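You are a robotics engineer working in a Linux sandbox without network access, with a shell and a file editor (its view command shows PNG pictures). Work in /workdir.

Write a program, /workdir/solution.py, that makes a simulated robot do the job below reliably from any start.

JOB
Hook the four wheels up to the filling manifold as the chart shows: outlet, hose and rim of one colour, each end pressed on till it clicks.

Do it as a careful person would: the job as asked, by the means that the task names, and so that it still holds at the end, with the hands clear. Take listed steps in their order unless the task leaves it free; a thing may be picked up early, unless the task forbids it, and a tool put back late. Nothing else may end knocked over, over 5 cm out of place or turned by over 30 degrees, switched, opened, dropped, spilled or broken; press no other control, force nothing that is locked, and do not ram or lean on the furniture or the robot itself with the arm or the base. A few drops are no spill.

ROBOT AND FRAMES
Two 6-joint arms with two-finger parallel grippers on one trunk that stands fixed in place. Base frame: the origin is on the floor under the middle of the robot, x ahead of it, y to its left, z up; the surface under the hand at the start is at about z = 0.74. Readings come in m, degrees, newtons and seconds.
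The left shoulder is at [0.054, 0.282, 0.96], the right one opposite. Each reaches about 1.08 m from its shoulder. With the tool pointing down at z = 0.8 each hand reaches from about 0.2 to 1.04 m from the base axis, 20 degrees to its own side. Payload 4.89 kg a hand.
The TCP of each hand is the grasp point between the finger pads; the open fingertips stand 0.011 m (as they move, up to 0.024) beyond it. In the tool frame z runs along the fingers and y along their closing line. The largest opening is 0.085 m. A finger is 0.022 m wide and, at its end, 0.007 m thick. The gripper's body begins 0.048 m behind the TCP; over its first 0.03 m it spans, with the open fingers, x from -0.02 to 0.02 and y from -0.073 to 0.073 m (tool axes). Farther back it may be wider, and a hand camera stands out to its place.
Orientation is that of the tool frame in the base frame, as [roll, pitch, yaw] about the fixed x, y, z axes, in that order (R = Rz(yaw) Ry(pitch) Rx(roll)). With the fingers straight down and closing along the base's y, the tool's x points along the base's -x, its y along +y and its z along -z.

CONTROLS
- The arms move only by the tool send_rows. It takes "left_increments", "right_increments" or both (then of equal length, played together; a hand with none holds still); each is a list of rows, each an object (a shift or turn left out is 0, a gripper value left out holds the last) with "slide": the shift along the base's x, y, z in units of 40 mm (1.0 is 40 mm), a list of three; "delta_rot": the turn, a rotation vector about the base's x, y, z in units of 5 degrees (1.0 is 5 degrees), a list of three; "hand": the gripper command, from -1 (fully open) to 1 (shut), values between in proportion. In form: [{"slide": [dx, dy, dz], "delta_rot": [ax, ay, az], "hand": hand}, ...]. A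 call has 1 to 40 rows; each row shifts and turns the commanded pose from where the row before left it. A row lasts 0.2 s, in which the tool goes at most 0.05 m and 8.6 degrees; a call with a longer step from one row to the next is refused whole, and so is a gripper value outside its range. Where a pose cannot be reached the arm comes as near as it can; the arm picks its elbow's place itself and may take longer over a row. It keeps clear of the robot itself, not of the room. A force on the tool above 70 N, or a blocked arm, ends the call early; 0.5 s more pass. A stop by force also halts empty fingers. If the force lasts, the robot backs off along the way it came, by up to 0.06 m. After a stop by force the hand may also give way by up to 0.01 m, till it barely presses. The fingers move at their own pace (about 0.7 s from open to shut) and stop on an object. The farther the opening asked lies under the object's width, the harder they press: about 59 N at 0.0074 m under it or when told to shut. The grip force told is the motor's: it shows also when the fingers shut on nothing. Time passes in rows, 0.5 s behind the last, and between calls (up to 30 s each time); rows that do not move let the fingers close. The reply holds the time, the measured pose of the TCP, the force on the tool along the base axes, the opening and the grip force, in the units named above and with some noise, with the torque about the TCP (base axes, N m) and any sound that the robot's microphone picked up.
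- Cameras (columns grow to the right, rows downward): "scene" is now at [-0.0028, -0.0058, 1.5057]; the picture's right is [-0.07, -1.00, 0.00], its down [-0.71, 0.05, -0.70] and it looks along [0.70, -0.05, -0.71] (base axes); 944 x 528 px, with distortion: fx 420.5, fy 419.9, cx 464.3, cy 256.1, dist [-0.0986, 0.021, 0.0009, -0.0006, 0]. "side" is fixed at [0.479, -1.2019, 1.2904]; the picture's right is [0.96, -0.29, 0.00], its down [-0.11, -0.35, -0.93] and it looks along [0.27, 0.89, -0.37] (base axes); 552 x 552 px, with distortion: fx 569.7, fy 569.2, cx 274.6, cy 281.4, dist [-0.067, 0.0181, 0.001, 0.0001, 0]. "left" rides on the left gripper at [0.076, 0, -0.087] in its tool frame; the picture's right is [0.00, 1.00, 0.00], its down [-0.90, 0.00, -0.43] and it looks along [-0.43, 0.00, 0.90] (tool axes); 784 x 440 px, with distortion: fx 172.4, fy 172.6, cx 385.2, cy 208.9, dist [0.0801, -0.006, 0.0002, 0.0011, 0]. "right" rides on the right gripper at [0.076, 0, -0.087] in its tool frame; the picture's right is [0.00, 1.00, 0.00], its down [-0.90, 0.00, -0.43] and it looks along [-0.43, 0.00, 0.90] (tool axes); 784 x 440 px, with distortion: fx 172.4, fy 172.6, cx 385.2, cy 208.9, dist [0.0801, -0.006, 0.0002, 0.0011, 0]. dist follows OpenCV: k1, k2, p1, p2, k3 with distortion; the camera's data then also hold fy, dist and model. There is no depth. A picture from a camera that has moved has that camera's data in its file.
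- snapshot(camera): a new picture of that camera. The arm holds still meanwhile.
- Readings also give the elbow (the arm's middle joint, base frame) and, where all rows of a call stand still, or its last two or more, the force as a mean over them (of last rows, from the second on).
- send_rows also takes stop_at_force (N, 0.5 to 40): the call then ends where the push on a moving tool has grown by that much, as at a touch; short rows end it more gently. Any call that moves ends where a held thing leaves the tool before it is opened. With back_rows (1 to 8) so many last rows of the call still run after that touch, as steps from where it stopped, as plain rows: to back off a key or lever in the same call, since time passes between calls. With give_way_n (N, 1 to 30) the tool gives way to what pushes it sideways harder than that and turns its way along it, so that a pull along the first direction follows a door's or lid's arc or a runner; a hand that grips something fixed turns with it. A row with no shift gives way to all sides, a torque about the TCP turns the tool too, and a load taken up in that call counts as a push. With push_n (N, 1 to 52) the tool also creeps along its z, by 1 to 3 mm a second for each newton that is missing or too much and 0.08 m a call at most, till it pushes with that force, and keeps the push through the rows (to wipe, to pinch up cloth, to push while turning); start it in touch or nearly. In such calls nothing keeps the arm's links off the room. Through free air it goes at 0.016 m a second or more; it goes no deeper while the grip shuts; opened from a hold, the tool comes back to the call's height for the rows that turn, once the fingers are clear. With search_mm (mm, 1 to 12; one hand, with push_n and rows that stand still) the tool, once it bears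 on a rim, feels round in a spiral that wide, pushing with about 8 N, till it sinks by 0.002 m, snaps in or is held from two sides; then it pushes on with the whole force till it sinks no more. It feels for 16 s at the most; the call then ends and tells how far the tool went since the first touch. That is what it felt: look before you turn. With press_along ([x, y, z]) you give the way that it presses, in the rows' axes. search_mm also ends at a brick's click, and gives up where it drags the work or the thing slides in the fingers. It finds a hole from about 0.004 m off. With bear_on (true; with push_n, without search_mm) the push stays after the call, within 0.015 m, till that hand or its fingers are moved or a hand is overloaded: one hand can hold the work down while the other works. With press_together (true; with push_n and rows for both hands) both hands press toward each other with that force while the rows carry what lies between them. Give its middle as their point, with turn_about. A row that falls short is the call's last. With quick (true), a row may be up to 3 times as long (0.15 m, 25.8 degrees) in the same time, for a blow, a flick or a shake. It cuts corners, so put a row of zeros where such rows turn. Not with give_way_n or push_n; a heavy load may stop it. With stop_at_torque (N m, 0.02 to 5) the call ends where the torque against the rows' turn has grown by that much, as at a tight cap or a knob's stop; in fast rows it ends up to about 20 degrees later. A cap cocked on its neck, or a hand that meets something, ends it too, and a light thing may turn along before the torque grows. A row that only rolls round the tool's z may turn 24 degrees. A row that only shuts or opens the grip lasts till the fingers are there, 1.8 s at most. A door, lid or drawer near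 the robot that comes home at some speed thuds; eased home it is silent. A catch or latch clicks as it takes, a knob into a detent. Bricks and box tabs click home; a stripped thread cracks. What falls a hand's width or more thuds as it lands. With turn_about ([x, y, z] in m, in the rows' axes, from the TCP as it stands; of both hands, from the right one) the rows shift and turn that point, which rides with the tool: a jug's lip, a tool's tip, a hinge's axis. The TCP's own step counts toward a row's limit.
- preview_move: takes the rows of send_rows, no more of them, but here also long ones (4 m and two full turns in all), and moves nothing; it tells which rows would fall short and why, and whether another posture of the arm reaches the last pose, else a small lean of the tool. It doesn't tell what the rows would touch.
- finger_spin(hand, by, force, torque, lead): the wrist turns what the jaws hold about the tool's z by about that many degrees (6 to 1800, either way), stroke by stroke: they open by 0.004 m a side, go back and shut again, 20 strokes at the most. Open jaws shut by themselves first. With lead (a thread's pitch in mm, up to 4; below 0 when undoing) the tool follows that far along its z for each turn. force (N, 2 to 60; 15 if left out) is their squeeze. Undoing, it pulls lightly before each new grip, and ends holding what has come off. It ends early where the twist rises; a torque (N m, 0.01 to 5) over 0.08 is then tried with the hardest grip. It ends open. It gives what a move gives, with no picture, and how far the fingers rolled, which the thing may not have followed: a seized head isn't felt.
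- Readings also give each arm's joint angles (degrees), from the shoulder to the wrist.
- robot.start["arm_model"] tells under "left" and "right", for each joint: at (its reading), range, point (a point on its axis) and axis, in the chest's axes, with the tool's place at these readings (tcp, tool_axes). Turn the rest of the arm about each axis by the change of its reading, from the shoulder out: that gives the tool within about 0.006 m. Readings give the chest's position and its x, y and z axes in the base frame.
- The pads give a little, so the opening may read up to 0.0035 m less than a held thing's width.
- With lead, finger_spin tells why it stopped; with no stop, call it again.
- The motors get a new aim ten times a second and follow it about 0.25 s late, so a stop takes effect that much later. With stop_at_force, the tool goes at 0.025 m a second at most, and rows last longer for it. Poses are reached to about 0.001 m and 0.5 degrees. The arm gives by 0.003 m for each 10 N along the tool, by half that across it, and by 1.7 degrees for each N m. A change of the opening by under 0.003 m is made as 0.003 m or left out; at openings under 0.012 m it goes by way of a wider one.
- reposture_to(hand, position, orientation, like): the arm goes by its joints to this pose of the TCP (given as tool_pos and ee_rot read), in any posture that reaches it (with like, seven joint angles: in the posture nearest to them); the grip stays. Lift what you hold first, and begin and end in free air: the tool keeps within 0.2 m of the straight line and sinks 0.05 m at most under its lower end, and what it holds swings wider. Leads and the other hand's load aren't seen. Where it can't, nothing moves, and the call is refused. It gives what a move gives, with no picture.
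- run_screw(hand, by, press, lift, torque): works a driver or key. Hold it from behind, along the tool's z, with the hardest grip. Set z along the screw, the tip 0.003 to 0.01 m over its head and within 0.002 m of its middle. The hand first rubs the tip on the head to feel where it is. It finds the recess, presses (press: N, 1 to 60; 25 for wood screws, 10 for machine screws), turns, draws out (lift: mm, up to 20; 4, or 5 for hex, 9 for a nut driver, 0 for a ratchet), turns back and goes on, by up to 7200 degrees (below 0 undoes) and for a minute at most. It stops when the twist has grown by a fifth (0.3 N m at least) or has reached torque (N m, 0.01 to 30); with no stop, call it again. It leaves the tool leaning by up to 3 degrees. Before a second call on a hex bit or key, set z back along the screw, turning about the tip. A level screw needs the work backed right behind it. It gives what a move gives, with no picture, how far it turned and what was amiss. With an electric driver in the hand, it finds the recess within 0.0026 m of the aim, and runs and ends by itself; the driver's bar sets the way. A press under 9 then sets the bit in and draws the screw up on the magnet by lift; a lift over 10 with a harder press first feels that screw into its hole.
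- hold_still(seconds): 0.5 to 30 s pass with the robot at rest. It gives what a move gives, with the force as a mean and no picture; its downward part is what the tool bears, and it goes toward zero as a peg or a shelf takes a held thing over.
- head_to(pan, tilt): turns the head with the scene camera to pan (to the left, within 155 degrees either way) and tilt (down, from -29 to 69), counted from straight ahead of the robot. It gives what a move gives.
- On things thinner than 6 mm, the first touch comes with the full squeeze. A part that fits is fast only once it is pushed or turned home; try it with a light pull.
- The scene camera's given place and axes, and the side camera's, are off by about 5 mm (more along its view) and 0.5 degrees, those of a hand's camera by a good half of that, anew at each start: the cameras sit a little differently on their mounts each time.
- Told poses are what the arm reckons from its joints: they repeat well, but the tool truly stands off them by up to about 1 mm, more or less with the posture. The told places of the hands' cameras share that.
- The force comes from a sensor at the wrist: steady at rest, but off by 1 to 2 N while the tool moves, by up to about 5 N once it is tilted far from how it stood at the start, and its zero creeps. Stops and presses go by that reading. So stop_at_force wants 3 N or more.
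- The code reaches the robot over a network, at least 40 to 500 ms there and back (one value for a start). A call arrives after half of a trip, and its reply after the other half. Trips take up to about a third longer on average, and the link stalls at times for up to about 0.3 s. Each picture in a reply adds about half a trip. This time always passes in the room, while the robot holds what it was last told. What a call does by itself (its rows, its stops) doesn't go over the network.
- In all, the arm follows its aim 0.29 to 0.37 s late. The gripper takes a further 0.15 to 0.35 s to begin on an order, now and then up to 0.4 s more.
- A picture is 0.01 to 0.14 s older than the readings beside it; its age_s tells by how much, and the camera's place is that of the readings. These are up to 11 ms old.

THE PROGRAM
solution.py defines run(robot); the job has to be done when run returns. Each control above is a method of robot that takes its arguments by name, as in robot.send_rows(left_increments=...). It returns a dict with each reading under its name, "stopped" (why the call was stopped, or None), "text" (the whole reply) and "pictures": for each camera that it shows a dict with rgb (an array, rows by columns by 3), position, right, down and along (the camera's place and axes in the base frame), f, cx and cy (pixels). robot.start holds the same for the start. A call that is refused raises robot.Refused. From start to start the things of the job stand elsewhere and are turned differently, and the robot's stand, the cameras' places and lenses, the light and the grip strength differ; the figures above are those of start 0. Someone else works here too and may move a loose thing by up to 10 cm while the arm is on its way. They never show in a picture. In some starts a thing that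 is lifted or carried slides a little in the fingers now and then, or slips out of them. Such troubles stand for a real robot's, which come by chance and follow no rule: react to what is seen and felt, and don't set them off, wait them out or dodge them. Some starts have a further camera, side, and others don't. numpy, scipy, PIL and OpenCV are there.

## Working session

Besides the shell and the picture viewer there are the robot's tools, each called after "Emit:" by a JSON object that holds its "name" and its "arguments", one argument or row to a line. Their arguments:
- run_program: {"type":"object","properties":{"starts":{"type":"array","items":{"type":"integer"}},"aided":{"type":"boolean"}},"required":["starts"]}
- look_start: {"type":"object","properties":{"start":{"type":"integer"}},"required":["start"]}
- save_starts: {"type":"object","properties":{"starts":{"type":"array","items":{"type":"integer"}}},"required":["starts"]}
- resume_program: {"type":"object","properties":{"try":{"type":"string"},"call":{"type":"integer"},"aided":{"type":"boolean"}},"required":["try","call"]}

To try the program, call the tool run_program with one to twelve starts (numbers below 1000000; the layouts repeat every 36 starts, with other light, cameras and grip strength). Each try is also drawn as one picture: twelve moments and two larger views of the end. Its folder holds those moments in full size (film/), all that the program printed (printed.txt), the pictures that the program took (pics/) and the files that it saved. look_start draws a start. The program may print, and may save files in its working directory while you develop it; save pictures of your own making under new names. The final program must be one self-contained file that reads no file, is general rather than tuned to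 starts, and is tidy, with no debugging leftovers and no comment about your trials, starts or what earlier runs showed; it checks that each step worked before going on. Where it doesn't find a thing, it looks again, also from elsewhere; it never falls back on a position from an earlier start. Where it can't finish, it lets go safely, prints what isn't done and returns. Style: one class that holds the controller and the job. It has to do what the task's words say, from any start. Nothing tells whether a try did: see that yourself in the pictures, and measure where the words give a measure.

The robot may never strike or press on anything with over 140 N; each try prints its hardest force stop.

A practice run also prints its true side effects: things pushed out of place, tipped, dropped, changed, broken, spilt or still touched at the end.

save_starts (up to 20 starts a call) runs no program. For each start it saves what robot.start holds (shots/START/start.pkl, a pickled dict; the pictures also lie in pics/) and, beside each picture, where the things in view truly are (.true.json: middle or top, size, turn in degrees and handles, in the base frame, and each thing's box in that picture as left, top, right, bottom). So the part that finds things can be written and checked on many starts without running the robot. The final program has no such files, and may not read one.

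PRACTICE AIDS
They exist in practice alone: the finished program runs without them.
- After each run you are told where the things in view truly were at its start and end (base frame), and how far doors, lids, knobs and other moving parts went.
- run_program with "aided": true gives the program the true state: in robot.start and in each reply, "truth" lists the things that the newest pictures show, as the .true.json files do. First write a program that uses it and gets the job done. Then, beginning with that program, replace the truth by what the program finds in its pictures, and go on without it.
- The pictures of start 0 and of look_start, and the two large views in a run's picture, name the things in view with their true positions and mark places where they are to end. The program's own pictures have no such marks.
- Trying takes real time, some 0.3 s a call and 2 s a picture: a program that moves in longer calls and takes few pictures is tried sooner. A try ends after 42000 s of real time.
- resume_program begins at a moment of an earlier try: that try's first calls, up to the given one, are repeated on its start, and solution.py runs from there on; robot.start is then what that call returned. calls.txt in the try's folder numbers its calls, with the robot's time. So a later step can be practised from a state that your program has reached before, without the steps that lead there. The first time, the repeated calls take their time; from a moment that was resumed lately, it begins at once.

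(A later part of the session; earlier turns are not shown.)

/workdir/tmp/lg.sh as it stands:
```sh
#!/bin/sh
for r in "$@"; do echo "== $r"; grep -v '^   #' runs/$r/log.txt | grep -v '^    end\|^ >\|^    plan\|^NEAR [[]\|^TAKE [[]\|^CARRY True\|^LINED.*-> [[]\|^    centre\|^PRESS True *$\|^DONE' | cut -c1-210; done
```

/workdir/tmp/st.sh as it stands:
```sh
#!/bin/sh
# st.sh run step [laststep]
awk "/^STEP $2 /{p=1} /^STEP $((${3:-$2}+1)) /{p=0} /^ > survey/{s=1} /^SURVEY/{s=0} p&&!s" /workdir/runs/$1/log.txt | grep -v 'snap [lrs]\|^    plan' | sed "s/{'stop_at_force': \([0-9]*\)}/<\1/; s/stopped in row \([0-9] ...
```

```bash
cd /workdir && tmp/lg.sh 036_start156 | sed 's/SURVEY True on/S/; s/{.*//' | grep -v '^S \|^INCOMPLETE 8' | head -80
```

```text
== 036_start156
STEP 1 right red hose cost 9.3 | grasp c0.1 slant 90 open 0.036 az -54 at [ 0.68 -0.25  0.76] beyond 0.06 | hang True to [ 0.68 -0.11  0.77] az -90
LAID
INCOMPLETE 14 ['red plug', 'red chuck']
STEP 2 left yellow plug cost 5.1 | grasp c0.1 slant 45 open 0.036 az -86 at [0.71 0.44 0.75] | seat az 70 c0.0 | hang True land [0.71 0.23]
INCOMPLETE 14 ['red plug', 'red chuck']
STEP 3 left yellow hose cost 2.0 | grasp c0.1 slant 90 open 0.036 az -28 at [0.75 0.21 0.75] beyond 0.06 | hang False to [0.72 0.21 0.79] az -66
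LAID
INCOMPLETE 14 ['red plug', 'red chuck']
STEP 4 left yellow chuck cost 1.7 | grasp c1.1 slant 55 open 0.036 az -29 at [0.7  0.25 0.75] | seat az -90 c0.0 | hang False land [0.8  0.03]
INCOMPLETE 14 ['red plug', 'red chuck']
STEP 5 left blue hose cost 4.5 | grasp c2.5 slant 90 open 0.027 az -89 at [ 0.73 -0.03  0.74] beyond 0.06 | hang False to [0.73 0.49 0.78] az -90
LAID
INCOMPLETE 14 ['red plug', 'red chuck']
STEP 6 left blue plug cost 8.6 | grasp c0.1 slant 45 open 0.036 az -92 at [0.73 0.53 0.75] | seat az 60 c0.0 | hang True land [0.72 0.18]
INCOMPLETE 14 ['red plug', 'red chuck']
STEP 7 right blue chuck cost 7.1 | grasp c6.6 slant 45 open 0.036 az -8 at [0.67 0.18 0.76] | seat az 90 c0.0 | hang False land [ 0.8  -0.02]
INCOMPLETE 14 ['red plug', 'red chuck']
STEP 8 right green chuck cost 0.3 | grasp c0.1 slant 45 open 0.036 az 94 at [ 0.65 -0.28  0.75] | seat az 100 c0.0 | hang False land [0.7 0.1]
INCOMPLETE 14 ['red plug', 'red chuck']
STEP 9 left green plug cost 1.4 | grasp c0.1 slant 45 open 0.036 az -76 at [0.7  0.1  0.75] | seat az 0 c0.0 | hang False land [ 0.8  -0.27]
CARRY False
FAILED
INCOMPLETE 14 ['red plug', 'red chuck']
STEP 10 right green plug cost 2.5 | grasp c1.0 slant 65 open 0.036 az -55 at [0.7  0.08 0.75] | seat az -10 c0.0 | hang False land [ 0.8  -0.27]
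INCOMPLETE 14 ['red plug', 'red chuck']
STEP 11 None
INCOMPLETE 14 ['red plug', 'red chuck']
STEP 12 None
INCOMPLETE 14 ['red plug', 'red chuck']
STEP 13 None
INCOMPLETE 14 ['red plug', 'red chuck']
STEP 14 None
INCOMPLETE 14 ['red plug', 'red chuck']
STEP 15 None
INCOMPLETE 14 ['red plug', 'red chuck']
STEP 16 None
real 2209.5071744918823 cpu 336.373771366
```

View /workdir/runs/036_start156/film.png

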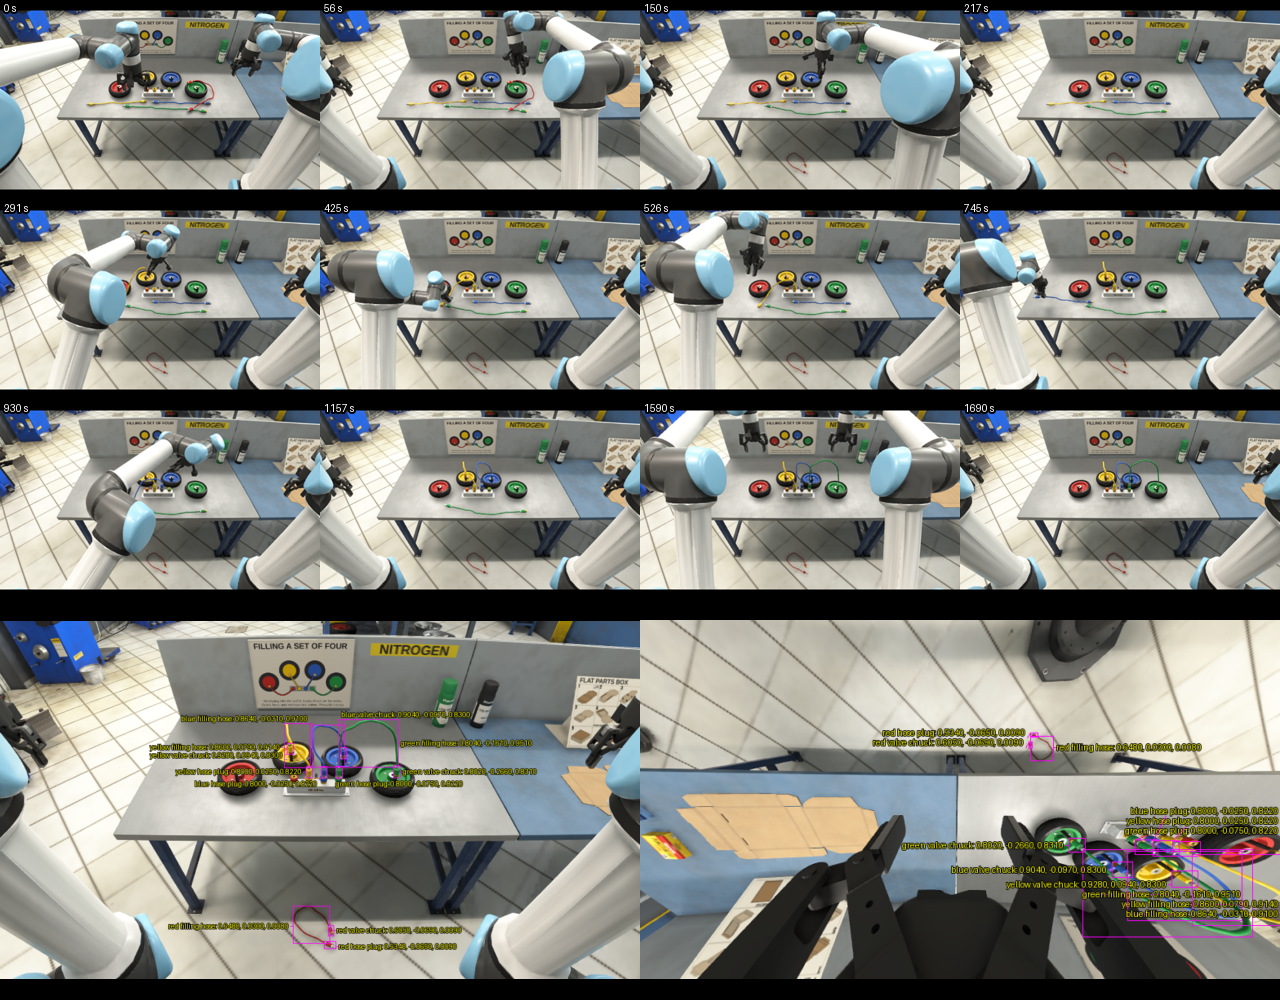

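```bash
cd /workdir && cat src/e_plan.py
```

```text
# ---------------------------------------------------------------- room for the gripper

@lru_cache
def gripper_points(opening):
    return np.vstack([block_points(block, 0.009) for block in gripper_blocks(opening)])


def placed(pose, points):
    return pose[0] + points @ pose[1].T


def moved(pose, offset):
    return pose[0] + offset, pose[1]


def count_inside(blocks, poses, points, margin=0.005):
    """How many of the points lie in or close to some blocks of the tool, in any of some poses."""
    x, y, z = np.array([(points - position) @ rotation for position, rotation in poses]).T
    inside = np.zeros(x.shape, bool)
    for one, other in np.array(blocks):
        part = np.clip((z - one[0]) / (other[0] - one[0]), 0, 1)
        near_z, x0, x1, y0, y1 = (start + part * (end - start) for start, end in zip(one, other))
        inside |= np.max([np.abs(z - near_z), x0 - x, x - x1, y0 - y, y - y1], 0) < margin
    return inside.any(1).sum()


def room_of(scene, poses, opening):
    """The least gap between the gripper in some poses and the things that do not give way."""
    return clearance(scene, np.vstack([placed(pose, gripper_points(opening)) for pose in poses])).min()


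def other_hoses(scene, colour):
    """Points on the other hoses and their loose ends. The tops of arches count thrice: they can hook the gripper."""
    points = [cloud for paint, cloud in scene.hoses.items() if paint != colour]
    points += 2 * [cloud[cloud[:, 2] > TABLE + 0.19] for cloud in points]
    points += [cone(fit.middle, fit.axis, start, end, radius - 0.003)[::4] for fit in scene.ends.values()
               if fit.colour != colour for start, end, radius, _ in FITTING[fit.kind].parts]
    return np.vstack(points)


def can_reach(scene, hand, poses):
    """Whether an arm gets to all these poses with its wrist clear of the table and the work."""
    if not all(reachable(hand, *pose) for pose in poses):
        return False
    joints = np.vstack([posture(hand, *pose).joints for pose in poses])
    return min(clearance(scene, joints).min(), joints[:, 2].min() - TABLE) > 0.08


def holding(held, place, azimuth, dip=90):
    """The tool's pose with the held end at a place, its tip dipping by some degrees, its hose toward an azimuth."""
    cos, sin = np.cos(np.radians(dip)), np.sin(np.radians(dip))
    rotation = (frame(sin * DOWN - cos * level(azimuth), cos * DOWN + sin * level(azimuth))
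                @ frame(held.axis, np.array([0, 0, 1.0])).T)
    return place - rotation @ held.middle, rotation


def facing(pose):
    """The azimuth toward which a pose leads the hose of a held end."""
    return azimuth_of(np.cross(DOWN, pose[1][:, 1]))


def in_tool(pose, fit):
    return Record(middle=(fit.middle - pose[0]) @ pose[1], axis=fit.axis @ pose[1])


def pivoted(held, degrees):
    """A held end as it would sit between the pads if it were tipped toward the palm about its ferrule."""
    axis = turn((0, 1, 0), degrees) @ held.axis
    return Record(middle=held.middle + 0.02 * (axis - held.axis), axis=axis)


def grasps_of(scene, fit):
    """The ways to take a hose end, the fingers slanting so that its tip stands free, or else a piece of hose."""
    slants, least_depth = ((90, 65, 45), 0.002) if fit.kind == "hose" else ((45, 55, 65, 75), 0.0055)
    own = scene.hoses[fit.colour]
    soft = np.vstack([other_hoses(scene, fit.colour), own[np.linalg.norm(own - fit.middle, axis=1) > 0.045]])
    soft = soft[np.linalg.norm((soft - fit.middle)[:, :2], axis=1) < 0.2]
    up, sideways = across(fit.axis)
    options = []
    for slant, roll in product(slants, range(-180, 180, 12)):
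        inward = -np.cos(np.radians(roll)) * up - np.sin(np.radians(roll)) * sideways
        rotation = frame(np.cos(np.radians(slant)) * fit.axis + np.sin(np.radians(slant)) * inward, fit.axis)
        corner = fit.middle + fit.axis * min(0, 0.016 - 0.022 * np.sin(np.radians(slant)))
        touching = corner - rotation @ (-0.011, 0, finger_reach(GRIP_WIDTH)), rotation
        for opening in (0.036, 0.027):
            lowest = min(placed(touching, gripper_points(width))[:, 2].min() for width in (opening, GRIP_WIDTH))
            depth = min(0.012, (lowest - TABLE - 0.0012) / max(-inward[2], 0.05))
            if depth < least_depth or inward[2] > 0.3:
                continue
            pose = moved(touching, inward * depth)
            way_in = [moved(pose, -inward * back) for back in (0, 0.012, 0.03, APPROACH)]
            room = room_of(scene, way_in[::2], opening)
            if room < 0.002:
                continue
            way_in += [moved(way_in[-1], rise * UP) for rise in (0.03, 0.07, 0.11, 0.15)]
            tip = finger_reach(opening)
            jaws = [[(z, -0.011, 0.011, -opening / 2 - 0.008, opening / 2 + 0.008) for z in (tip, tip - 0.035)]]
            cost = (0.05 * abs(slant - slants[0]) + 400 * max(least_depth + 0.002 - depth, 0) + 0.6 * (opening < 0.03)
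                    + 300 * max(0.008 - room, 0) + 0.5 * (1 + rotation[2, 2]) + 0.003 * abs(roll)
                    + count_inside(jaws, [pose], soft, 0.0035)
                    + 0.1 * count_inside(gripper_blocks(opening), way_in, soft))
            options.append(Record(pose=pose, inward=inward, opening=opening, slant=slant, cost=cost,
                                  held=in_tool(pose, fit)))
    return options


def lifted_off(grasp):
    return moved(grasp.pose, 0.01 * UP - 0.03 * grasp.inward)


def best_grasp(scene, hand, grasps, luck):
    """The cheapest of some grasps that a hand can reach. Luck adds to each cost, so that a second try differs."""
    for grasp in sorted(grasps, key=lambda grasp: grasp.cost + luck()):
        if can_reach(scene, hand, [grasp.pose, moved(grasp.pose, -APPROACH * grasp.inward)]):
            return grasp
    return None


def seatings_of(scene, fit, held, opening=LET_GO):
    """The azimuths from which a held end can be pressed on and left again, with what each costs."""
    place, soft = seated_middle(scene, fit.colour, fit.kind), other_hoses(scene, fit.colour)
    options = []
    for azimuth in range(-130, 131, 10):
        pose = holding(held, place, azimuth)
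        way = [pose, moved(pose, 0.035 * UP), moved(pose, 0.075 * UP), moved(pose, 0.015 * UP - 0.04 * level(azimuth))]
        room = room_of(scene, way[::3], opening)
        if room > 0.002:
            cost = 300 * max(0.005 - room, 0) + 0.08 * count_inside(gripper_blocks(opening), way, soft)
            options.append(Record(azimuth=azimuth, place=place, way=way, cost=cost))
    return options


# ---------------------------------------------------------------- leading a hose

def hose_length(scene, colour):
    outer = np.linalg.norm(scene.sockets[colour, "plug"] - scene.manifold.middle) > OUTLET_PITCH
    return OUTER_HOSE if outer else INNER_HOSE


def anchor_of(scene, colour):
    """The socket of the end that is on, for a hose that is begun; None for a loose one."""
    return next((scene.sockets[colour, kind] for kind in FITTING if (colour, kind) in scene.on), None)


def loose_ends(scene, colour):
    """Where the paint stops at those ends of a hose that were found lying loose."""
    return [fit.middle + 0.01 * fit.axis for fit in scene.ends.values() if fit.colour == colour]


def runs_from(points, place):
    """How far along a traced hose its points lie from the one nearest to a place."""
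    gaps = np.linalg.norm(points[:, None] - points, axis=-1)
    links = np.maximum(gaps * (gaps < 0.02), minimum_spanning_tree(gaps).toarray())
    return dijkstra(links, directed=False, indices=np.linalg.norm(points - place, axis=1).argmin())


def far_end(scene, colour, place):
    """The end of a loose hose that lies farther along it from a place."""
    ends = loose_ends(scene, colour)
    points = np.vstack([scene.hoses[colour], place] + ends)
    runs = runs_from(points, place)
    if len(ends) == 2:
        return ends[runs[-2:].argmax()]
    return points[np.argmax(runs * (runs < hose_length(scene, colour) + 0.08))]


def lies_on(upper, lower):
    """Whether one traced hose lies across another."""
    def count_over(points, others):
        offsets = points[:, None] - others[others[:, 2] < TABLE + 0.03]
        near = (np.linalg.norm(offsets[..., :2], axis=-1) < 0.011) & (np.abs(offsets[..., 2]) < 0.025)
        return ((offsets[..., 2] * near).sum(1) > 0.003 * near.sum(1)).sum()

    return count_over(upper, lower) > max(2, 1.5 * count_over(lower, upper))


def astray(scene, colour):
    """Whether a hose lies over or among the manifold and the wheels."""
    points = scene.hoses[colour]
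    behind = (points - scene.manifold.middle) @ scene.manifold.front < 0.015
    return (behind & (clearance(scene, points * (1, 1, 0) + (TABLE + 0.03) * UP) < 0.005)).sum() > 5


def landing_cost(scene, colour, spot):
    """How ill a spot suits a hose's free end. It belongs on the open strip in front of the manifold."""
    spot = at_height(spot, TABLE + 0.01)
    offset = spot - scene.manifold.middle
    before, room = offset @ scene.manifold.front, clearance(scene, spot)
    if not 0.02 < before < 0.18 or abs(offset @ scene.manifold.along) > 0.56 or room < 0.02:
        return np.inf
    gaps = [np.linalg.norm(fit.middle - spot) for fit in scene.ends.values() if fit.colour != colour]
    crowd = sum((np.linalg.norm(points - spot, axis=1) < 0.025).sum()
                for paint, points in scene.hoses.items() if paint != colour)
    return (50 * max(0.06 - room, 0) + (max(before - 0.1, 0) / 0.035) ** 2 + 0.04 * crowd
            + sum(30 * max(0.045 - gap, 0) for gap in gaps))


def span_of(link, height):
    """How far off on the table the free end of a taut hose lies when its other end is held at a height."""
    return np.sqrt(max(link ** 2 - (height - TABLE - 0.01) ** 2, 0))


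def towed(scene, link, free, places):
    """Where a hose's free end comes to lie when the hose is led through some places, and what that way costs.

    It costs to draw the end over things, and to push the hose together or swing it round while its end lies.
    """
    path = np.vstack([np.linspace(start, end, 1 + int(np.linalg.norm(end - start) / 0.025), endpoint=False)
                      for start, end in zip(places, places[1:])] + [places[-1]])
    track = []
    for place in path:
        offset = (free - place) * (1, 1, 0)
        offset *= min(1, span_of(link, place[2]) / (np.linalg.norm(offset) + 1e-9))
        free = at_height(place + offset, max(TABLE + 0.01, place[2] - link))
        track.append(free)
    track = np.array(track)
    chords = (track - path) / link
    flatness = np.linalg.norm(chords[:, :2], axis=1)
    caught = sum(clearance(scene, path + part * link * chords) < 0.005 for part in (0.7, 0.85, 1))
    snags = np.linalg.norm(np.diff(track[:, :2], axis=0), axis=1) @ (caught * flatness)[1:]
    pushed = np.maximum(-np.diff(np.linalg.norm(chords, axis=1)), 0).sum()
    swung = np.abs(wrap(np.diff(azimuth_of(chords.T)))) @ (np.minimum(flatness[1:], flatness[:-1]) > 0.15)
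    return free, 20 * snags + 48 * pushed ** 3 + (swung / 90) ** 2


def hoisting(place, free, link):
    """Places that lift a hose from its near end until it hangs clear over where its free end lay."""
    top = at_height(free, TABLE + link + 0.1)
    return [at_height(top + np.cos(angle) * (place - top), place[2] + np.sin(angle) * (top[2] - place[2]))
            for angle in np.radians([22, 45, 68, 90])]


def lowering(landing, place, link):
    """Places that set a hanging hose's free end down on a spot and lay the hose, taut, toward a place."""
    foot, toward = at_height(landing, TABLE + 0.01), unit((place - landing) * (1, 1, 0))
    angles = np.linspace(np.pi / 2, np.arcsin((place[2] - foot[2]) / link), 5)[:-1]
    arc = [foot + link * (np.cos(angle) * toward + np.sin(angle) * UP) for angle in angles]
    return [foot + (link + 0.09) * UP] + arc


def bearing(scene, offset):
    """The azimuth of an offset, counted from the manifold's front."""
    return wrap(azimuth_of(offset) - azimuth_of(scene.manifold.front))


def sweeping(scene, anchor, start, end, radius, height):
    """Places that swing a hose round the end that is on, by the front, from one place toward another."""
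    polar = [(bearing(scene, offset), min(np.hypot(*offset[:2]), radius)) for offset in (start - anchor, end - anchor)]
    return [at_height(anchor + distance * level(azimuth_of(scene.manifold.front) + angle), height)
            for angle, distance in np.linspace(*polar, 2 + int(abs(polar[1][0] - polar[0][0]) / 25))]


def turned_to(anchor, places, azimuths):
    """For each place the azimuth between two given ones that faces an anchor best."""
    return [np.clip(azimuth_of(anchor - place), min(azimuths), max(azimuths)) for place in places]


def way_of(places, azimuths, dips):
    """Places, each with an azimuth and a dip; those given run evenly from the first place to the last."""
    at = np.linspace(1, 0, len(places))[::-1]
    return list(zip(places, *(np.interp(at, np.linspace(0, 1, len(values)), values) for values in (azimuths, dips))))


def trails_of(scene, hand, fit):
    """The ways for a hose's first end to its socket: dragging the hose along, or hanging it up and laying it anew.

    The free end follows the way that the hand faces by some part of the angle between them.
    """
    colour, front = fit.colour, scene.manifold.front
    over, link = at_height(scene.sockets[colour, fit.kind], CARRY), hose_length(scene, colour) - 0.027
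    free, span = far_end(scene, colour, fit.middle), span_of(link, CARRY)
    trails = [Record(lift=[at_height(fit.middle, CARRY - 0.04)], carry=[over + before * front], follows=0.1,
                     cost=before) for before in (0.09, 0.13, 0.17)]
    for azimuth in range(-180, 180, 6):
        spot, _ = within_reach(hand, (at_height(over + span * level(azimuth), TABLE + link + 0.04), leaning(0, 0)))
        if 0.02 < (spot - scene.manifold.middle) @ front < 0.18:
            trails.append(Record(lift=hoisting(fit.middle, free, link), carry=lowering(spot, over, link),
                                 follows=0.1 + 0.045 / span, cost=2.5))
    onward = bearing(scene, scene.sockets[colour, other_end(fit.kind)] - over)
    for trail in trails:
        landing, cost = towed(scene, link, free, [fit.middle] + trail.lift + trail.carry + [over])
        trail.azimuth = azimuth_of(landing - over)
        trail.radius = (span + np.linalg.norm((landing - over)[:2])) / 2
        trail.cost += cost + max(abs(bearing(scene, landing - over) - onward) - 130, 0) / 25
    return trails


def arch_cost(scene, colour, socket, landing):
    """How ill a hose lies that runs from a socket to its free end on the table."""
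    arch = np.linspace(at_height(socket, CARRY), at_height(landing, TABLE + 0.01), 20)[1:15]
    gaps = np.linalg.norm(arch[:, None] - other_hoses(scene, colour), axis=-1)
    return 100 * max(0.012 - clearance(scene, arch).min(), 0) + 0.2 * (gaps < 0.015).any(1).sum()


def layings_of(scene, piece, free):
    """The ways to lay a hose that is held by a piece out straight, with its free end in front of the manifold."""
    manifold, colour, length = scene.manifold, piece.colour, hose_length(scene, piece.colour)
    anchor, layings = anchor_of(scene, colour), []
    if anchor is not None:
        run = length + 0.03 - piece.beyond
        radius, height = (np.interp(run, (0.08, 0.15, 0.22, 0.28, 0.35, 0.5), values) for values in
                          ((0.04, 0.105, 0.15, 0.21, 0.28, 0.43), (0.16, 0.145, 0.08, 0.025, 0.014, 0.014)))
        for angle in range(-180, 180, 6):
            place = at_height(anchor + radius * level(angle), TABLE + height)
            sweep = sweeping(scene, anchor, piece.middle, place, 0.55 * run, CARRY + min(piece.beyond, 0.4 * run))
            cost = landing_cost(scene, colour, anchor + (length - 0.06) * level(angle))
            carry = sweep[1:] if piece.beyond > 0.1 else sweep[1:-1]
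            layings.append(Record(lift=sweep[:1], carry=carry, place=place, azimuth=wrap(angle + 180), cost=cost))
        return [laying for laying in layings if np.isfinite(laying.cost)]
    link = length - 0.015 - piece.beyond
    ends = np.array([fit.middle for fit in scene.ends.values() if fit.colour != colour]).reshape(-1, 3)
    lying = cKDTree(other_hoses(scene, colour))
    for before, along, sign in product((0.07, 0.095, 0.12, 0.145), np.arange(-0.48, 0.49, 0.06), (1, -1)):
        place = at_height(manifold.middle + before * manifold.front + along * manifold.along, TABLE + 0.014)
        toward = sign * manifold.along
        near_cost = landing_cost(scene, colour, place - piece.beyond * toward)
        low = CARRY - 0.04 + piece.beyond
        dragged = [at_height(piece.middle, low)], [at_height(place + 0.15 * toward, low)], 0
        hung = hoisting(piece.middle, free, link), lowering(place + (link + 0.07) * toward, place, link), 2
        for lift, carry, cost in (dragged, hung) if np.isfinite(near_cost) else ():
            landing, towing = towed(scene, link, free, [piece.middle] + lift + carry + [place])
            line = np.linspace(place, landing + 0.07 * unit(landing - place), 20)
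            cost += (near_cost + towing + landing_cost(scene, colour, line[-1])
                     + 20 * (link - (landing - place) @ toward) + 0.4 * (lying.query(line)[0] < 0.018).sum()
                     + 100 * np.maximum(0.035 - np.linalg.norm(line[:, None] - ends, axis=-1).min(0), 0).sum())
            layings.append(Record(lift=lift, carry=carry, place=place, azimuth=azimuth_of(toward), cost=cost))
    return [laying for laying in layings if np.isfinite(laying.cost)]


# ---------------------------------------------------------------- plans

def turn_of(scene, colour):
    """How long a hose may wait. One that is begun goes first, then one that lies in the way.

    The others fill the row of outlets from its middle, so that no outlet is left between two hoses.
    """
    if anchor_of(scene, colour) is not None:
        return BEGUN
    taken = [scene.sockets[paint, "plug"] for paint, _ in scene.on] or [scene.manifold.middle]
    apart = np.linalg.norm(taken - scene.sockets[colour, "plug"], axis=1).min() > 1.2 * OUTLET_PITCH
    return 6 * (hose_length(scene, colour) == OUTER_HOSE) + 13 * apart + IN_THE_WAY * astray(scene, colour)


def ranked_tasks(scene):
    """A rank for each end to put on and each hose to lay anew. A hose that covers or crowds another may go first."""
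    turns = {colour: turn_of(scene, colour) for colour, kind in ENDS if (colour, kind) not in scene.on}
    pairs = list(permutations(turns, 2))
    covering = [(one, other) for one, other in pairs if lies_on(scene.hoses[one], scene.hoses[other])]
    crowding = [(one, other) for one, other in pairs for end in loose_ends(scene, other)
                if (np.linalg.norm(scene.hoses[one] - end, axis=1) < 0.03).any()]
    ranks = {}
    for colour, rank in turns.items():
        delay = 8 * any(other == colour for _, other in covering)
        ranks.update({end: rank + delay for end in scene.ends if end[0] == colour})
        hindered = [turns[other] + delay / 4 for one, other in covering + crowding if one == colour]
        ranks[colour, "hose"] = 4.5 + min([rank + delay] + hindered + [IN_THE_WAY + delay] * int(astray(scene, colour)))
    return ranks


def cheapest(scene, plans):
    """The plan that costs least once its ways are turned into poses that the arm can reach; None if there is none."""
    best = Record(cost=np.inf)
    for plan in sorted(plans, key=lambda plan: plan.cost)[:200]:
        if plan.cost >= best.cost:
            break
        wanted = [holding(plan.grasp.held, *step) for step in plan.lift + plan.carry]
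        poses = [within_reach(plan.hand, pose) for pose in wanted]
        if can_reach(scene, plan.hand, poses) and room_of(scene, poses, GRIP_WIDTH) > 0:
            path = path_through(plan.hand, poses + [plan.goal], 0.03)
            plan.cost += (8 * sum(np.linalg.norm(pose[0] - aim[0]) for pose, aim in zip(poses, wanted))
                          + 0.08 * count_inside(gripper_blocks(GRIP_WIDTH), path, other_hoses(scene, plan.fit.colour)))
            plan.lift, plan.carry = poses[:len(plan.lift)], poses[len(plan.lift):]
            best = min(best, plan, key=lambda plan: plan.cost)
    return best if np.isfinite(best.cost) else None


def press_plan(scene, fit, luck):
    """The cheapest way to bring a hose end to its socket."""
    grasps, anchor = grasps_of(scene, fit), anchor_of(scene, fit.colour)
    trails = {hand: trails_of(scene, hand, fit) if anchor is None else [] for hand in SIDE}
    socket, plans = scene.sockets[fit.colour, fit.kind], []

    @lru_cache(None)
    def lying(radius, azimuth):
        landing = socket + radius * level(azimuth)
        return landing, landing_cost(scene, fit.colour, landing) + arch_cost(scene, fit.colour, socket, landing)

    for hand, slant in product(SIDE, sorted({grasp.slant for grasp in grasps})):
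        grasp = best_grasp(scene, hand, [grasp for grasp in grasps if grasp.slant == slant], luck)
        for seating in seatings_of(scene, fit, grasp.held) if grasp else []:
            if not can_reach(scene, hand, seating.way):
                continue
            azimuths, upright = (facing(grasp.pose), seating.azimuth), 90 - slant
            common = dict(hand=hand, fit=fit, grasp=grasp, seating=seating, goal=seating.way[2])
            cost = grasp.cost + seating.cost + luck() + 30 * max(0.04 - posture(hand, *seating.way[2]).spare, 0)
            for trail in trails[hand]:
                bend = wrap(seating.azimuth - trail.azimuth)
                landing, lying_cost = lying(round(trail.radius, 2), round(trail.azimuth + trail.follows * bend))
                plans.append(Record(**common, lift=way_of(trail.lift, azimuths[:1], [upright]), landing=landing,
                                    carry=way_of(trail.carry, azimuths[1:], [upright, 70]),
                                    cost=cost + trail.cost + lying_cost + (bend / 45) ** 2))
            for before in (0, 0.08) if anchor is not None else ():
                via = at_height(seating.place + before * scene.manifold.front, CARRY)
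                sweep = sweeping(scene, anchor, fit.middle, via, hose_length(scene, fit.colour) - 0.12, CARRY)[:-1]
                turning = turned_to(anchor, sweep[1:], azimuths) + [seating.azimuth]
                bend = wrap(seating.azimuth - azimuth_of(anchor - seating.place))
                plans.append(Record(**common, lift=way_of(sweep[:1], azimuths[:1], [70]), landing=anchor,
                                    carry=way_of(sweep[1:] + [via], turning, [90]),
                                    cost=cost + before + (bend / 80) ** 2))
    return cheapest(scene, plans)


def reseat_plan(scene, colour, kind, last_azimuth, luck):
    """The cheapest way to grip an end that stands in its socket by its ferrule, across the way it was last held.

    The pads then set it upright, and their lowest corners bear on its shoulder, so that it cannot slide.
    """
    scene = Record(**{**vars(scene), "on": scene.on - {(colour, kind)}})
    fit, axis = Record(colour=colour, kind=kind), unit([1, 0, 1])
    held = Record(axis=axis, middle=(0.011, 0, finger_reach(FERRULE_WIDTH)) - FITTING[kind].shoulder * axis)
    arch = scene.hoses[colour]
    arch = arch[np.linalg.norm((arch - scene.sockets[colour, kind])[:, :2], axis=1) > 0.025]
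    opening = 0.056 if kind == "chuck" else LET_GO
    plans = [Record(hand=hand, fit=fit, seating=seating, opening=opening,
                    cost=seating.cost + luck() + 4 * (level(seating.azimuth) @ level(last_azimuth)) ** 2
                    + 0.08 * count_inside(gripper_blocks(opening), seating.way, arch) - SIDE[hand] * seating.place[1])
             for hand, seating in product(SIDE, seatings_of(scene, fit, held, opening))
             if can_reach(scene, hand, seating.way)]
    return min(plans, key=lambda plan: plan.cost, default=None)


def can_let_go(scene, hand, pose):
    return can_reach(scene, hand, [pose]) and room_of(scene, [pose], LET_GO) > 0.004


def rest_below(scene, plan, pose):
    """The pose that lays what is held on the table under a low pose; None where there is no room for that."""
    place = at_height(placed(pose, plan.grasp.held.middle), TABLE + 0.014)
    rest = holding(plan.grasp.held, place, facing(pose), 0)
    suits = pose[0][2] < CARRY + 0.08 and landing_cost(scene, plan.fit.colour, place) < 4
    return rest if suits and can_let_go(scene, plan.hand, rest) else None


def laying_plans(scene, hand, piece, grasp, layings):
    """Plans that lay a hose down in each of some ways, with one hand and one grasp."""
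    plans, upright = [], 90 - grasp.slant
    for laying in layings:
        goal = holding(grasp.held, laying.place, laying.azimuth, 0)
        if can_let_go(scene, hand, goal):
            azimuths = facing(grasp.pose), laying.azimuth
            turning = azimuths if anchor_of(scene, piece.colour) is not None else azimuths[1:]
            carry = way_of(laying.carry + [laying.place + 0.04 * UP], turning, [upright, upright, 0])
            cost = grasp.cost + laying.cost + 30 * piece.beyond + abs(azimuths[1] - azimuths[0]) / 360
            plans.append(Record(hand=hand, fit=piece, grasp=grasp, goal=goal, cost=cost,
                                lift=way_of(laying.lift, azimuths[:1], [upright]), carry=carry))
    return plans


def pieces_of(scene, colour):
    """Straight pieces of a hose that might be gripped. Each points to the nearest free end, some way beyond it."""
    points, anchor, ends = scene.hoses[colour], anchor_of(scene, colour), loose_ends(scene, colour)
    if len(points) < 10:
        return []
    if anchor is None:
        one = far_end(scene, colour, points.mean(0))
        ways, wanted = [runs_from(points, end) for end in (one, far_end(scene, colour, one))], (0.06, 0.1, 0.16)
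    else:
        length = hose_length(scene, colour)
        ways = [runs_from(points, end) for end in ends] + [length + 0.05 - runs_from(points, anchor + 0.02 * UP)]
        wanted = np.arange(0.06, length - 0.07, 0.03)
    pieces = []
    for way, beyond in product(ways, wanted):
        near = np.abs(way - beyond) < 0.016
        if near.sum() >= 4 and np.ptp(points[near], axis=0).max() < 0.045:
            middle = points[near].mean(0)
            axis = unit((beyond - way[near]) @ (points[near] - middle))
            if middle[2] < TABLE + 0.008:
                middle, axis = at_height(middle, TABLE + HOSE_WIDTH / 2), unit(axis * (1, 1, 0))
            pieces.append(Record(colour=colour, kind="hose", middle=middle, axis=axis, beyond=beyond))
    return [piece for piece in pieces if all(np.linalg.norm(piece.middle - end) > 0.04 for end in ends)]


def shift_plan(scene, colour, luck):
    """The cheapest way to take a hose by a piece near its end and lay it out in front of the manifold."""
    plans = []
    for piece in pieces_of(scene, colour):
        grasps = grasps_of(scene, piece)
        chosen = {hand: best_grasp(scene, hand, grasps, luck) for hand in SIDE}
        if any(chosen.values()):
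            layings = layings_of(scene, piece, far_end(scene, colour, piece.middle + piece.beyond * piece.axis))
            for laying in layings:
                laying.cost += luck()
            plans += [plan for hand, grasp in chosen.items() if grasp
                      for plan in laying_plans(scene, hand, piece, grasp, layings)]
    return cheapest(scene, plans)
```

```bash
cd /workdir && tmp/st.sh 036_start156 1 | head -70; ls runs/036_start156/pics | head -40; cat tmp/mo.py; cat tmp/pq.py
```

```text
STEP 1 right red hose cost 9.3 | grasp c0.1 slant 90 open 0.036 az -54 at [ 0.68 -0.25  0.76] beyond 0.06 | hang True to [ 0.68 -0.11  0.77] az -90
 > lay_anew
 > take
   #14 r t56 27  [0.7054, -0.2275, 1.0205] F [0.5, -2.4, 0.2] w 0.036  
   #15 r t65 7 <6 [0.7043, -0.2277, 0.8223] F [0.5, -0.9, 0.3] w 0.036  
   #16 r t67 2 <6 [0.6938, -0.2369, 0.7925] F [0.8, -1.1, 0.9] w 0.036  
   #17 r t70 8 <7 [0.6869, -0.2419, 0.7718] F [0.5, -1.6, 0.6] w 0.036  
   #18 r t72 1  [0.6869, -0.2419, 0.7718] F [0.7, -1.6, 0.6] w 0.0056  
TAKE [-0.0051  0.      0.0162] [ 1. -0.  0.] m0.00 0.0056
 > carry
   #19 r t92 20 <5 [0.7728, -0.2388, 1.2213] F [0.3, -0.2, -0.5] w 0.0056  
   #20 r t120 40 <5 [0.6777, -0.307, 1.0361] F [-0.5, -0.2, -0.6] w 0.0056  
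   #21 r t134 18 <5 [0.6777, -0.1142, 0.8111] F [-0.4, -0.7, -1.1] w 0.0056  
CARRY True
   #22 r t136 3 <4 [0.6792, -0.1142, 0.7707] F [0.1, -0.6, 2.0] w 0.0056  
   #23 r t138 1  [0.6791, -0.1142, 0.7702] F [-0.2, 0.2, 1.1] w 0.0317  
   #24 r t140 6  [0.6785, -0.1145, 0.81] F [0.1, 0.0, -0.3] w 0.0317  ['heard: thud, thud']
LAID
 > withdraw
   #25 r t150 7 <5 [0.6786, -0.1145, 1.02] F [0.0, -0.3, -0.1] w 0.0317  
   #26 r t154 17  [0.6806, -0.2197, 1.0204] F [0.2, 0.1, 0.5] w 0.0317  
SURVEY True on  {'red hose': 1}
    end green plug [0.6894 0.192  0.7492] [ 0.28  0.96 -0.  ] m0.15 centre [0.691 0.198 0.749] None
    end green chuck [ 0.6472 -0.2832  0.7492] [ 0.07 -1.   -0.  ] m0.25 centre [ 0.647 -0.284  0.749] None
    end blue plug [0.7276 0.0154 0.7492] [ 0.07  1.   -0.  ] m0.17 centre [0.728 0.022 0.749] None
    end blue chuck [ 0.717  -0.3277  0.7492] [-0.02 -1.   -0.  ] m0.22 centre [ 0.717 -0.329  0.749] None
    end yellow chuck [0.7322 0.1027 0.7492] [ 0.08 -1.   -0.  ] m0.16 centre [0.732 0.102 0.749] None
    end yellow plug [0.7064 0.4431 0.7492] [-0.07  1.   -0.  ] m0.17 centre [0.706 0.45  0.749] None
000_left.json
000_left.png
000_right.json
000_right.png
000_scene.json
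000_scene.png
000_side.json
000_side.png
002_left.json
002_left.png
003_right.json
003_right.png
006_left.json
006_left.png
007_right.json
007_right.png
009_left.json
009_left.png
010_right.json
010_right.png
013_left.json
013_left.png
014_right.json
014_right.png
039_left.json
039_left.png
040_right.json
040_right.png
042_left.json
042_left.png
043_right.json
043_right.png
045_left.json
045_left.png
046_right.json
046_right.png
049_left.json
049_left.png
050_right.json
050_right.png
import cv2,glob,numpy as np,sys
run,cam=sys.argv[1:3]; x0,y0,x1,y1=map(int,sys.argv[3:7]); n=int(sys.argv[7]) if len(sys.argv)>7 else 12; cols=int(sys.argv[8]) if len(sys.argv)>8 else 4
fs=sorted(f for f in glob.glob('runs/%s/pics/*_%s.png'%(run,cam)))[-n:]
ims=[cv2.imread(f)[y0:y1,x0:x1] for f in fs]
while len(ims)%cols: ims.append(0*ims[0])
im=np.vstack([np.hstack(ims[i:i+cols]) for i in range(0,len(ims),cols)])
k=1700/im.shape[1]; cv2.imwrite('tmp/o.png',cv2.resize(im,None,fx=k,fy=k,interpolation=cv2.INTER_AREA if k<1 else cv2.INTER_CUBIC))
import sys; sys.path.insert(0,'tmp')
from dev import *
exec(source())
ims=[]
for a in sys.argv[1:]:
    r,n=a.split(':'); f='runs/%s/scene%02d.pkl'%(r,int(n))
    s=pickle.load(open(f,'rb')); im=plan_picture(s,s.hoses,s.ends.values(),480)[60:300,40:-40].copy(); cv2.putText(im,a+' L%d'%(int(r.split('start')[1])%36),(5,20),0,0.6,(0,0,0),2); ims.append(im)
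while len(ims)%3: ims.append(0*ims[0]+255)
cv2.imwrite('tmp/o.png',np.vstack([np.hstack(ims[i:i+3]) for i in range(0,len(ims),3)]))
```

```bash
cd /workdir && ls runs/036_start156/film; python - <<'E'
import cv2,numpy as np
a=cv2.imread('runs/036_start156/pics/000_scene.png'); b=cv2.imread('runs/036_start156/pics/000_side.png'); c=cv2.imread('runs/036_start156/pics/010_right.png');d=cv2.imread('runs/036_start156/pics/014_right.png')
a=cv2.resize(a[170:400,400:760],None,fx=2.2,fy=2.2); b=cv2.resize(b[200:430,100:460],None,fx=2.2,fy=2.2)
top=np.hstack([a,b]); bot=np.hstack([c,d]); bot=cv2.resize(bot,(top.shape[1],444))
cv2.imwrite('tmp/o.png',np.vstack([top,bot]))
E
```

```text
00_0s.png
01_56s.png
02_150s.png
03_217s.png
04_291s.png
05_425s.png
06_526s.png
07_745s.png
08_930s.png
09_1157s.png
10_1590s.png
11_1690s.png
```

View /workdir/tmp/o.png

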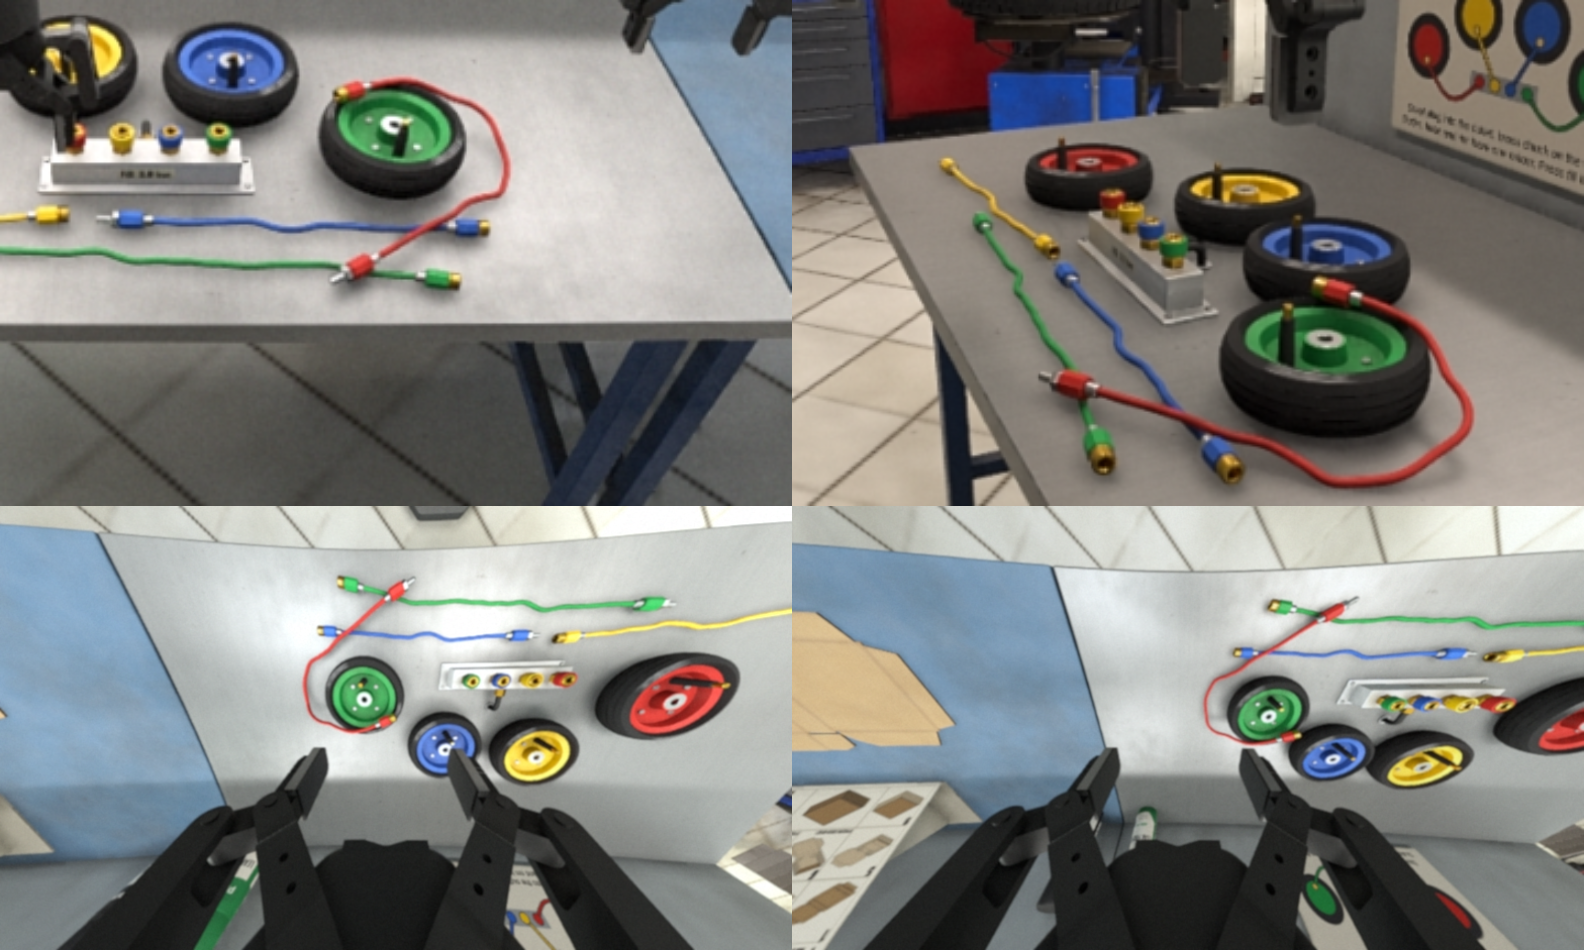

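```bash
cd /workdir && cat tmp/replay.py; cat tmp/mk.sh; cat tmp/exp2.py; sed -n 12,28p runs/036_start156/calls.txt | cut -c1-150; cat tmp/dev_job.py tmp/dev_tail.py
```

```text
import sys; sys.path.insert(0,'tmp')
from dev import *
run,a,b,piece=sys.argv[1],int(sys.argv[2]),int(sys.argv[3]),int(sys.argv[4])
C=calls(run,images=False)
seq=[(i,n,kw) for i,(n,kw,r) in enumerate(C) if a<=i<=b and n=='send_rows']
open('solution.py','w').write('''import numpy as np
SEQ=%r
def run(robot):
    for i,n,kw in SEQ:
        keys=[k for k in kw if 'incr' in k]; h=keys[0].split('_')[0]; N=len(kw[keys[0]])
        for f in range(0,N,%d):
            r=robot.send_rows(**{k:(v[f:f+%d] if k in keys else v) for k,v in kw.items()})
            print(i,f,r[h+'_tool_pos'],r[h+'_force'],r[h+'_moment'],r['stopped'],'thud' in r['text'])
            if N>3: robot.snapshot(camera='scene'); robot.snapshot(camera=h)
'''%(seq,piece,piece))
#!/bin/sh
# mk.sh experiment scene.pkl
cd /workdir; ./build.sh; python -c "print('SCENE=',open('$2','rb').read())" >> solution.py; cat $1 >> solution.py

def run(robot):
    global _logf
    np.set_printoptions(precision=3, suppress=True, linewidth=200)
    _logf = open('log.txt', 'w'); robot=_Proxy(robot)
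    j=WheelHookUp.__new__(WheelHookUp); j.robot=robot; j.reading=robot.start; j.snaps=0
    s=j.scene=_pk.loads(SCENE); j.pressed={e:Record(snapped=True) for e in s.on}; j.setbacks=Counter()
    snap=lambda: (robot.snapshot(camera='right'),robot.snapshot(camera='scene'))
    p=_pk.loads(PLAN)
    j.carry(p,lifted_off(p.grasp)); snap()
    j.retrace(p); snap()
    j.withdraw('right'); snap()
12 12.8 s snapshot
13 44.6 s send_rows
14 55.6 s send_rows
15 64.6 s send_rows
16 67.1 s send_rows
17 69.6 s send_rows
18 72.2 s send_rows
19 92.4 s send_rows
20 120.5 s send_rows
21 133.7 s send_rows
22 136.4 s send_rows
23 137.9 s send_rows
24 140.0 s send_rows
25 149.5 s send_rows
26 153.9 s send_rows
27 158.2 s send_rows
28 158.4 s snapshot


def _brief(p):
    if not p: return None
    if not hasattr(p,'grasp'): return '%s %s %s RESEAT cost %.1f az %.0f'%(p.hand,p.fit.colour,p.fit.kind,p.cost,p.seating.azimuth)
    s='%s %s %s cost %.1f | grasp c%.1f slant %d open %.3f az %.0f at %s'%(p.hand,p.fit.colour,p.fit.kind,p.cost,p.grasp.cost,p.grasp.slant,getattr(p.grasp,'opening',0),facing(p.grasp.pose),p.fit.middle.round(2))
    if getattr(p,"seating",None): return s+' | seat az %.0f c%.1f | hang %s land %s'%(p.seating.azimuth,p.seating.cost,len(p.lift)>1,p.landing[:2].round(2))
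    return s+' beyond %.2f | hang %s to %s az %.0f'%(p.fit.beyond,len(p.lift)>1,p.goal[0].round(2),facing(p.goal))
def _fit(f): return f and '%s %s m%.2f'%(f.middle.round(4),f.axis.round(2),getattr(f,'misfit',0))
def _truth(job,colour,kind):
    t=getattr(job.robot,'truth',{}).get(colour+(' hose plug' if kind=='plug' else ' valve chuck'))
    return t and (t['centre'],t['tilt'])
def _centre(f,kind): return f.middle+f.axis*(0.0065 if kind=='plug' else 0.001)
def _wrap(name,after):
    f=getattr(WheelHookUp,name)
    def g(self,*a,**k):
        if name not in('next_plan','find_hoses'): LOG(' >',name)
        r=f(self,*a,**k); after(self,r,*a); return r
    setattr(WheelHookUp,name,g)
def _wrapf(name,after):
    f=globals()[name]
    def g(*a,**k):
        t=_tm.process_time(); r=f(*a,**k); after(r,_tm.process_time()-t,*a); return r
    globals()[name]=g
def _side(job):
    if FILM: job.robot.snapshot(camera='side' if 'side' in job.robot.start['pictures'] else 'scene')
def _surveyed(job,r):
    LOG('SURVEY',r,'on',' '.join(c[0]+k[0] for c,k in sorted(job.scene.on)),{' '.join(k) if isinstance(k,tuple) else k:v for k,v in job.setbacks.items() if v})
    for (c,k),f in job.scene.ends.items(): LOG('    end',c,k,_fit(f),'centre',_centre(f,k).round(3),_truth(job,c,k))
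    job._n=getattr(job,'_n',0)+1; _pk.dump(job.scene,open('scene%02d.pkl'%job._n,'wb')); _side(job)
def _lined(job,r,plan,held):
    LOG('LINED',_fit(held),'->',_fit(r),'socket',job.scene.sockets[plan.fit.colour,plan.fit.kind])
    if r:
        p,R=job.pose(plan.hand); LOG('    centre',(p+R@_centre(r,plan.fit.kind)).round(4),_truth(job,plan.fit.colour,plan.fit.kind))
    _side(job)
FILM=False
_wrap('survey',_surveyed)
_wrapf('press_plan',lambda r,t,s,f,*a:LOG('    plan %.1fs'%t,f.colour,f.kind,_brief(r)))
_wrapf('shift_plan',lambda r,t,s,c,*a:LOG('    plan %.1fs'%t,c,'shift',_brief(r)))
_wrap('reseat',lambda j,r,*a:LOG('RESEATED',r))
_wrap('find_hoses',lambda j,r,*a:r or LOG('INCOMPLETE',len(a[0]),[c+' '+k for c in PAINT for k in FITTING if (c,k) not in j.scene.on and (c,k) not in j.scene.ends]))
_wrap('next_plan',lambda j,r:LOG('STEP',j._n if hasattr(j,'_n') else 0,_brief(r)))
_wrap('take',lambda j,r,p:(LOG('TAKE',_fit(r),j.width(p.hand)),_side(j)))
_wrap('carry',lambda j,r,*a:(LOG('CARRY',r),_side(j)))
_wrap('line_up',_lined)
_wrap('press_on',lambda j,r,*a:(LOG('PRESS',r,[e for e,s in j.pressed.items() if not s.snapped] or ''),_side(j)))
_wrap('leave',lambda j,r,*a:_side(j))
_wrap('withdraw',lambda j,r,*a:None)
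_wrap('retrace',lambda j,r,*a:LOG('RETRACED'))
_wrap('give_back',lambda j,r,*a:LOG('GAVE BACK'))
_wrap('lay_anew',lambda j,r,*a:LOG('LAID'))
_wrap('put_on',lambda j,r,*a:LOG('DONE' if r else 'FAILED'))
_wrapf('refit',lambda r,t,v,s,f:LOG('NEAR',_fit(r),r and (1000*(r.middle-f.middle)).round(1)))


import pickle as _pk, time as _tm
class _Proxy:
    def __init__(s, robot):
        s._r = robot; s.start = robot.start; s.Refused = robot.Refused
        s.truth = {}; s._f = open('calls.pkl', 'wb'); s._n = 0; s._save('start', {}, robot.start)
    def _save(s, name, kw, r):
        q = dict(r)
        if q.get('pictures'): q['pictures'] = {k: {a: b for a, b in p.items() if a != 'rgb'} for k, p in q['pictures'].items()}
        _pk.dump((name, kw, q), s._f); s._f.flush()
    def __getattr__(s, name):
        def call(**kw):
            s._n += 1
            try:
                r = getattr(s._r, name)(**kw)
            except s.Refused as e:
                LOG('   #%d REFUSED' % s._n, name, e); s._save(name, kw, {'refused': str(e)}); raise
            s._save(name, kw, r)
            if 'truth' in r and name == 'snapshot': s.truth.update({t['name']: t for t in r['truth']})
            if name == 'snapshot': LOG('   #%d snap' % s._n, kw['camera'])
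            else:
                known = ('time_s', 'left_', 'right_', 'chest', 'head', 'left joints', 'right joints', 'stopped')
                extra = [l[:110] for l in r['text'].split('\n') if l and not l.startswith(known)]
                for h in ('left', 'right'):
                    if h + '_increments' in kw:
                        LOG('   #%d' % s._n, h[0], 't%.0f' % r['time_s'], len(kw[h + '_increments']), {k: v for k, v in kw.items() if 'incr' not in k} or '', r[h + '_tool_pos'], 'F', r[h + '_force'], 'w', r[h + '_gripper_width'], (r['stopped'] or '')[:60], extra or '')
            return r
        return call
_logf = None
def LOG(*a):
    if _logf: print(*a, file=_logf, flush=True)
_run = run
def run(robot):
    global _logf
    np.set_printoptions(precision=4, suppress=True, linewidth=200)
    _logf = open('log.txt', 'w'); t0 = _tm.time()
    try:
        _run(_Proxy(robot))
    finally:
        LOG('real', _tm.time() - t0, 'cpu', _tm.process_time())
```

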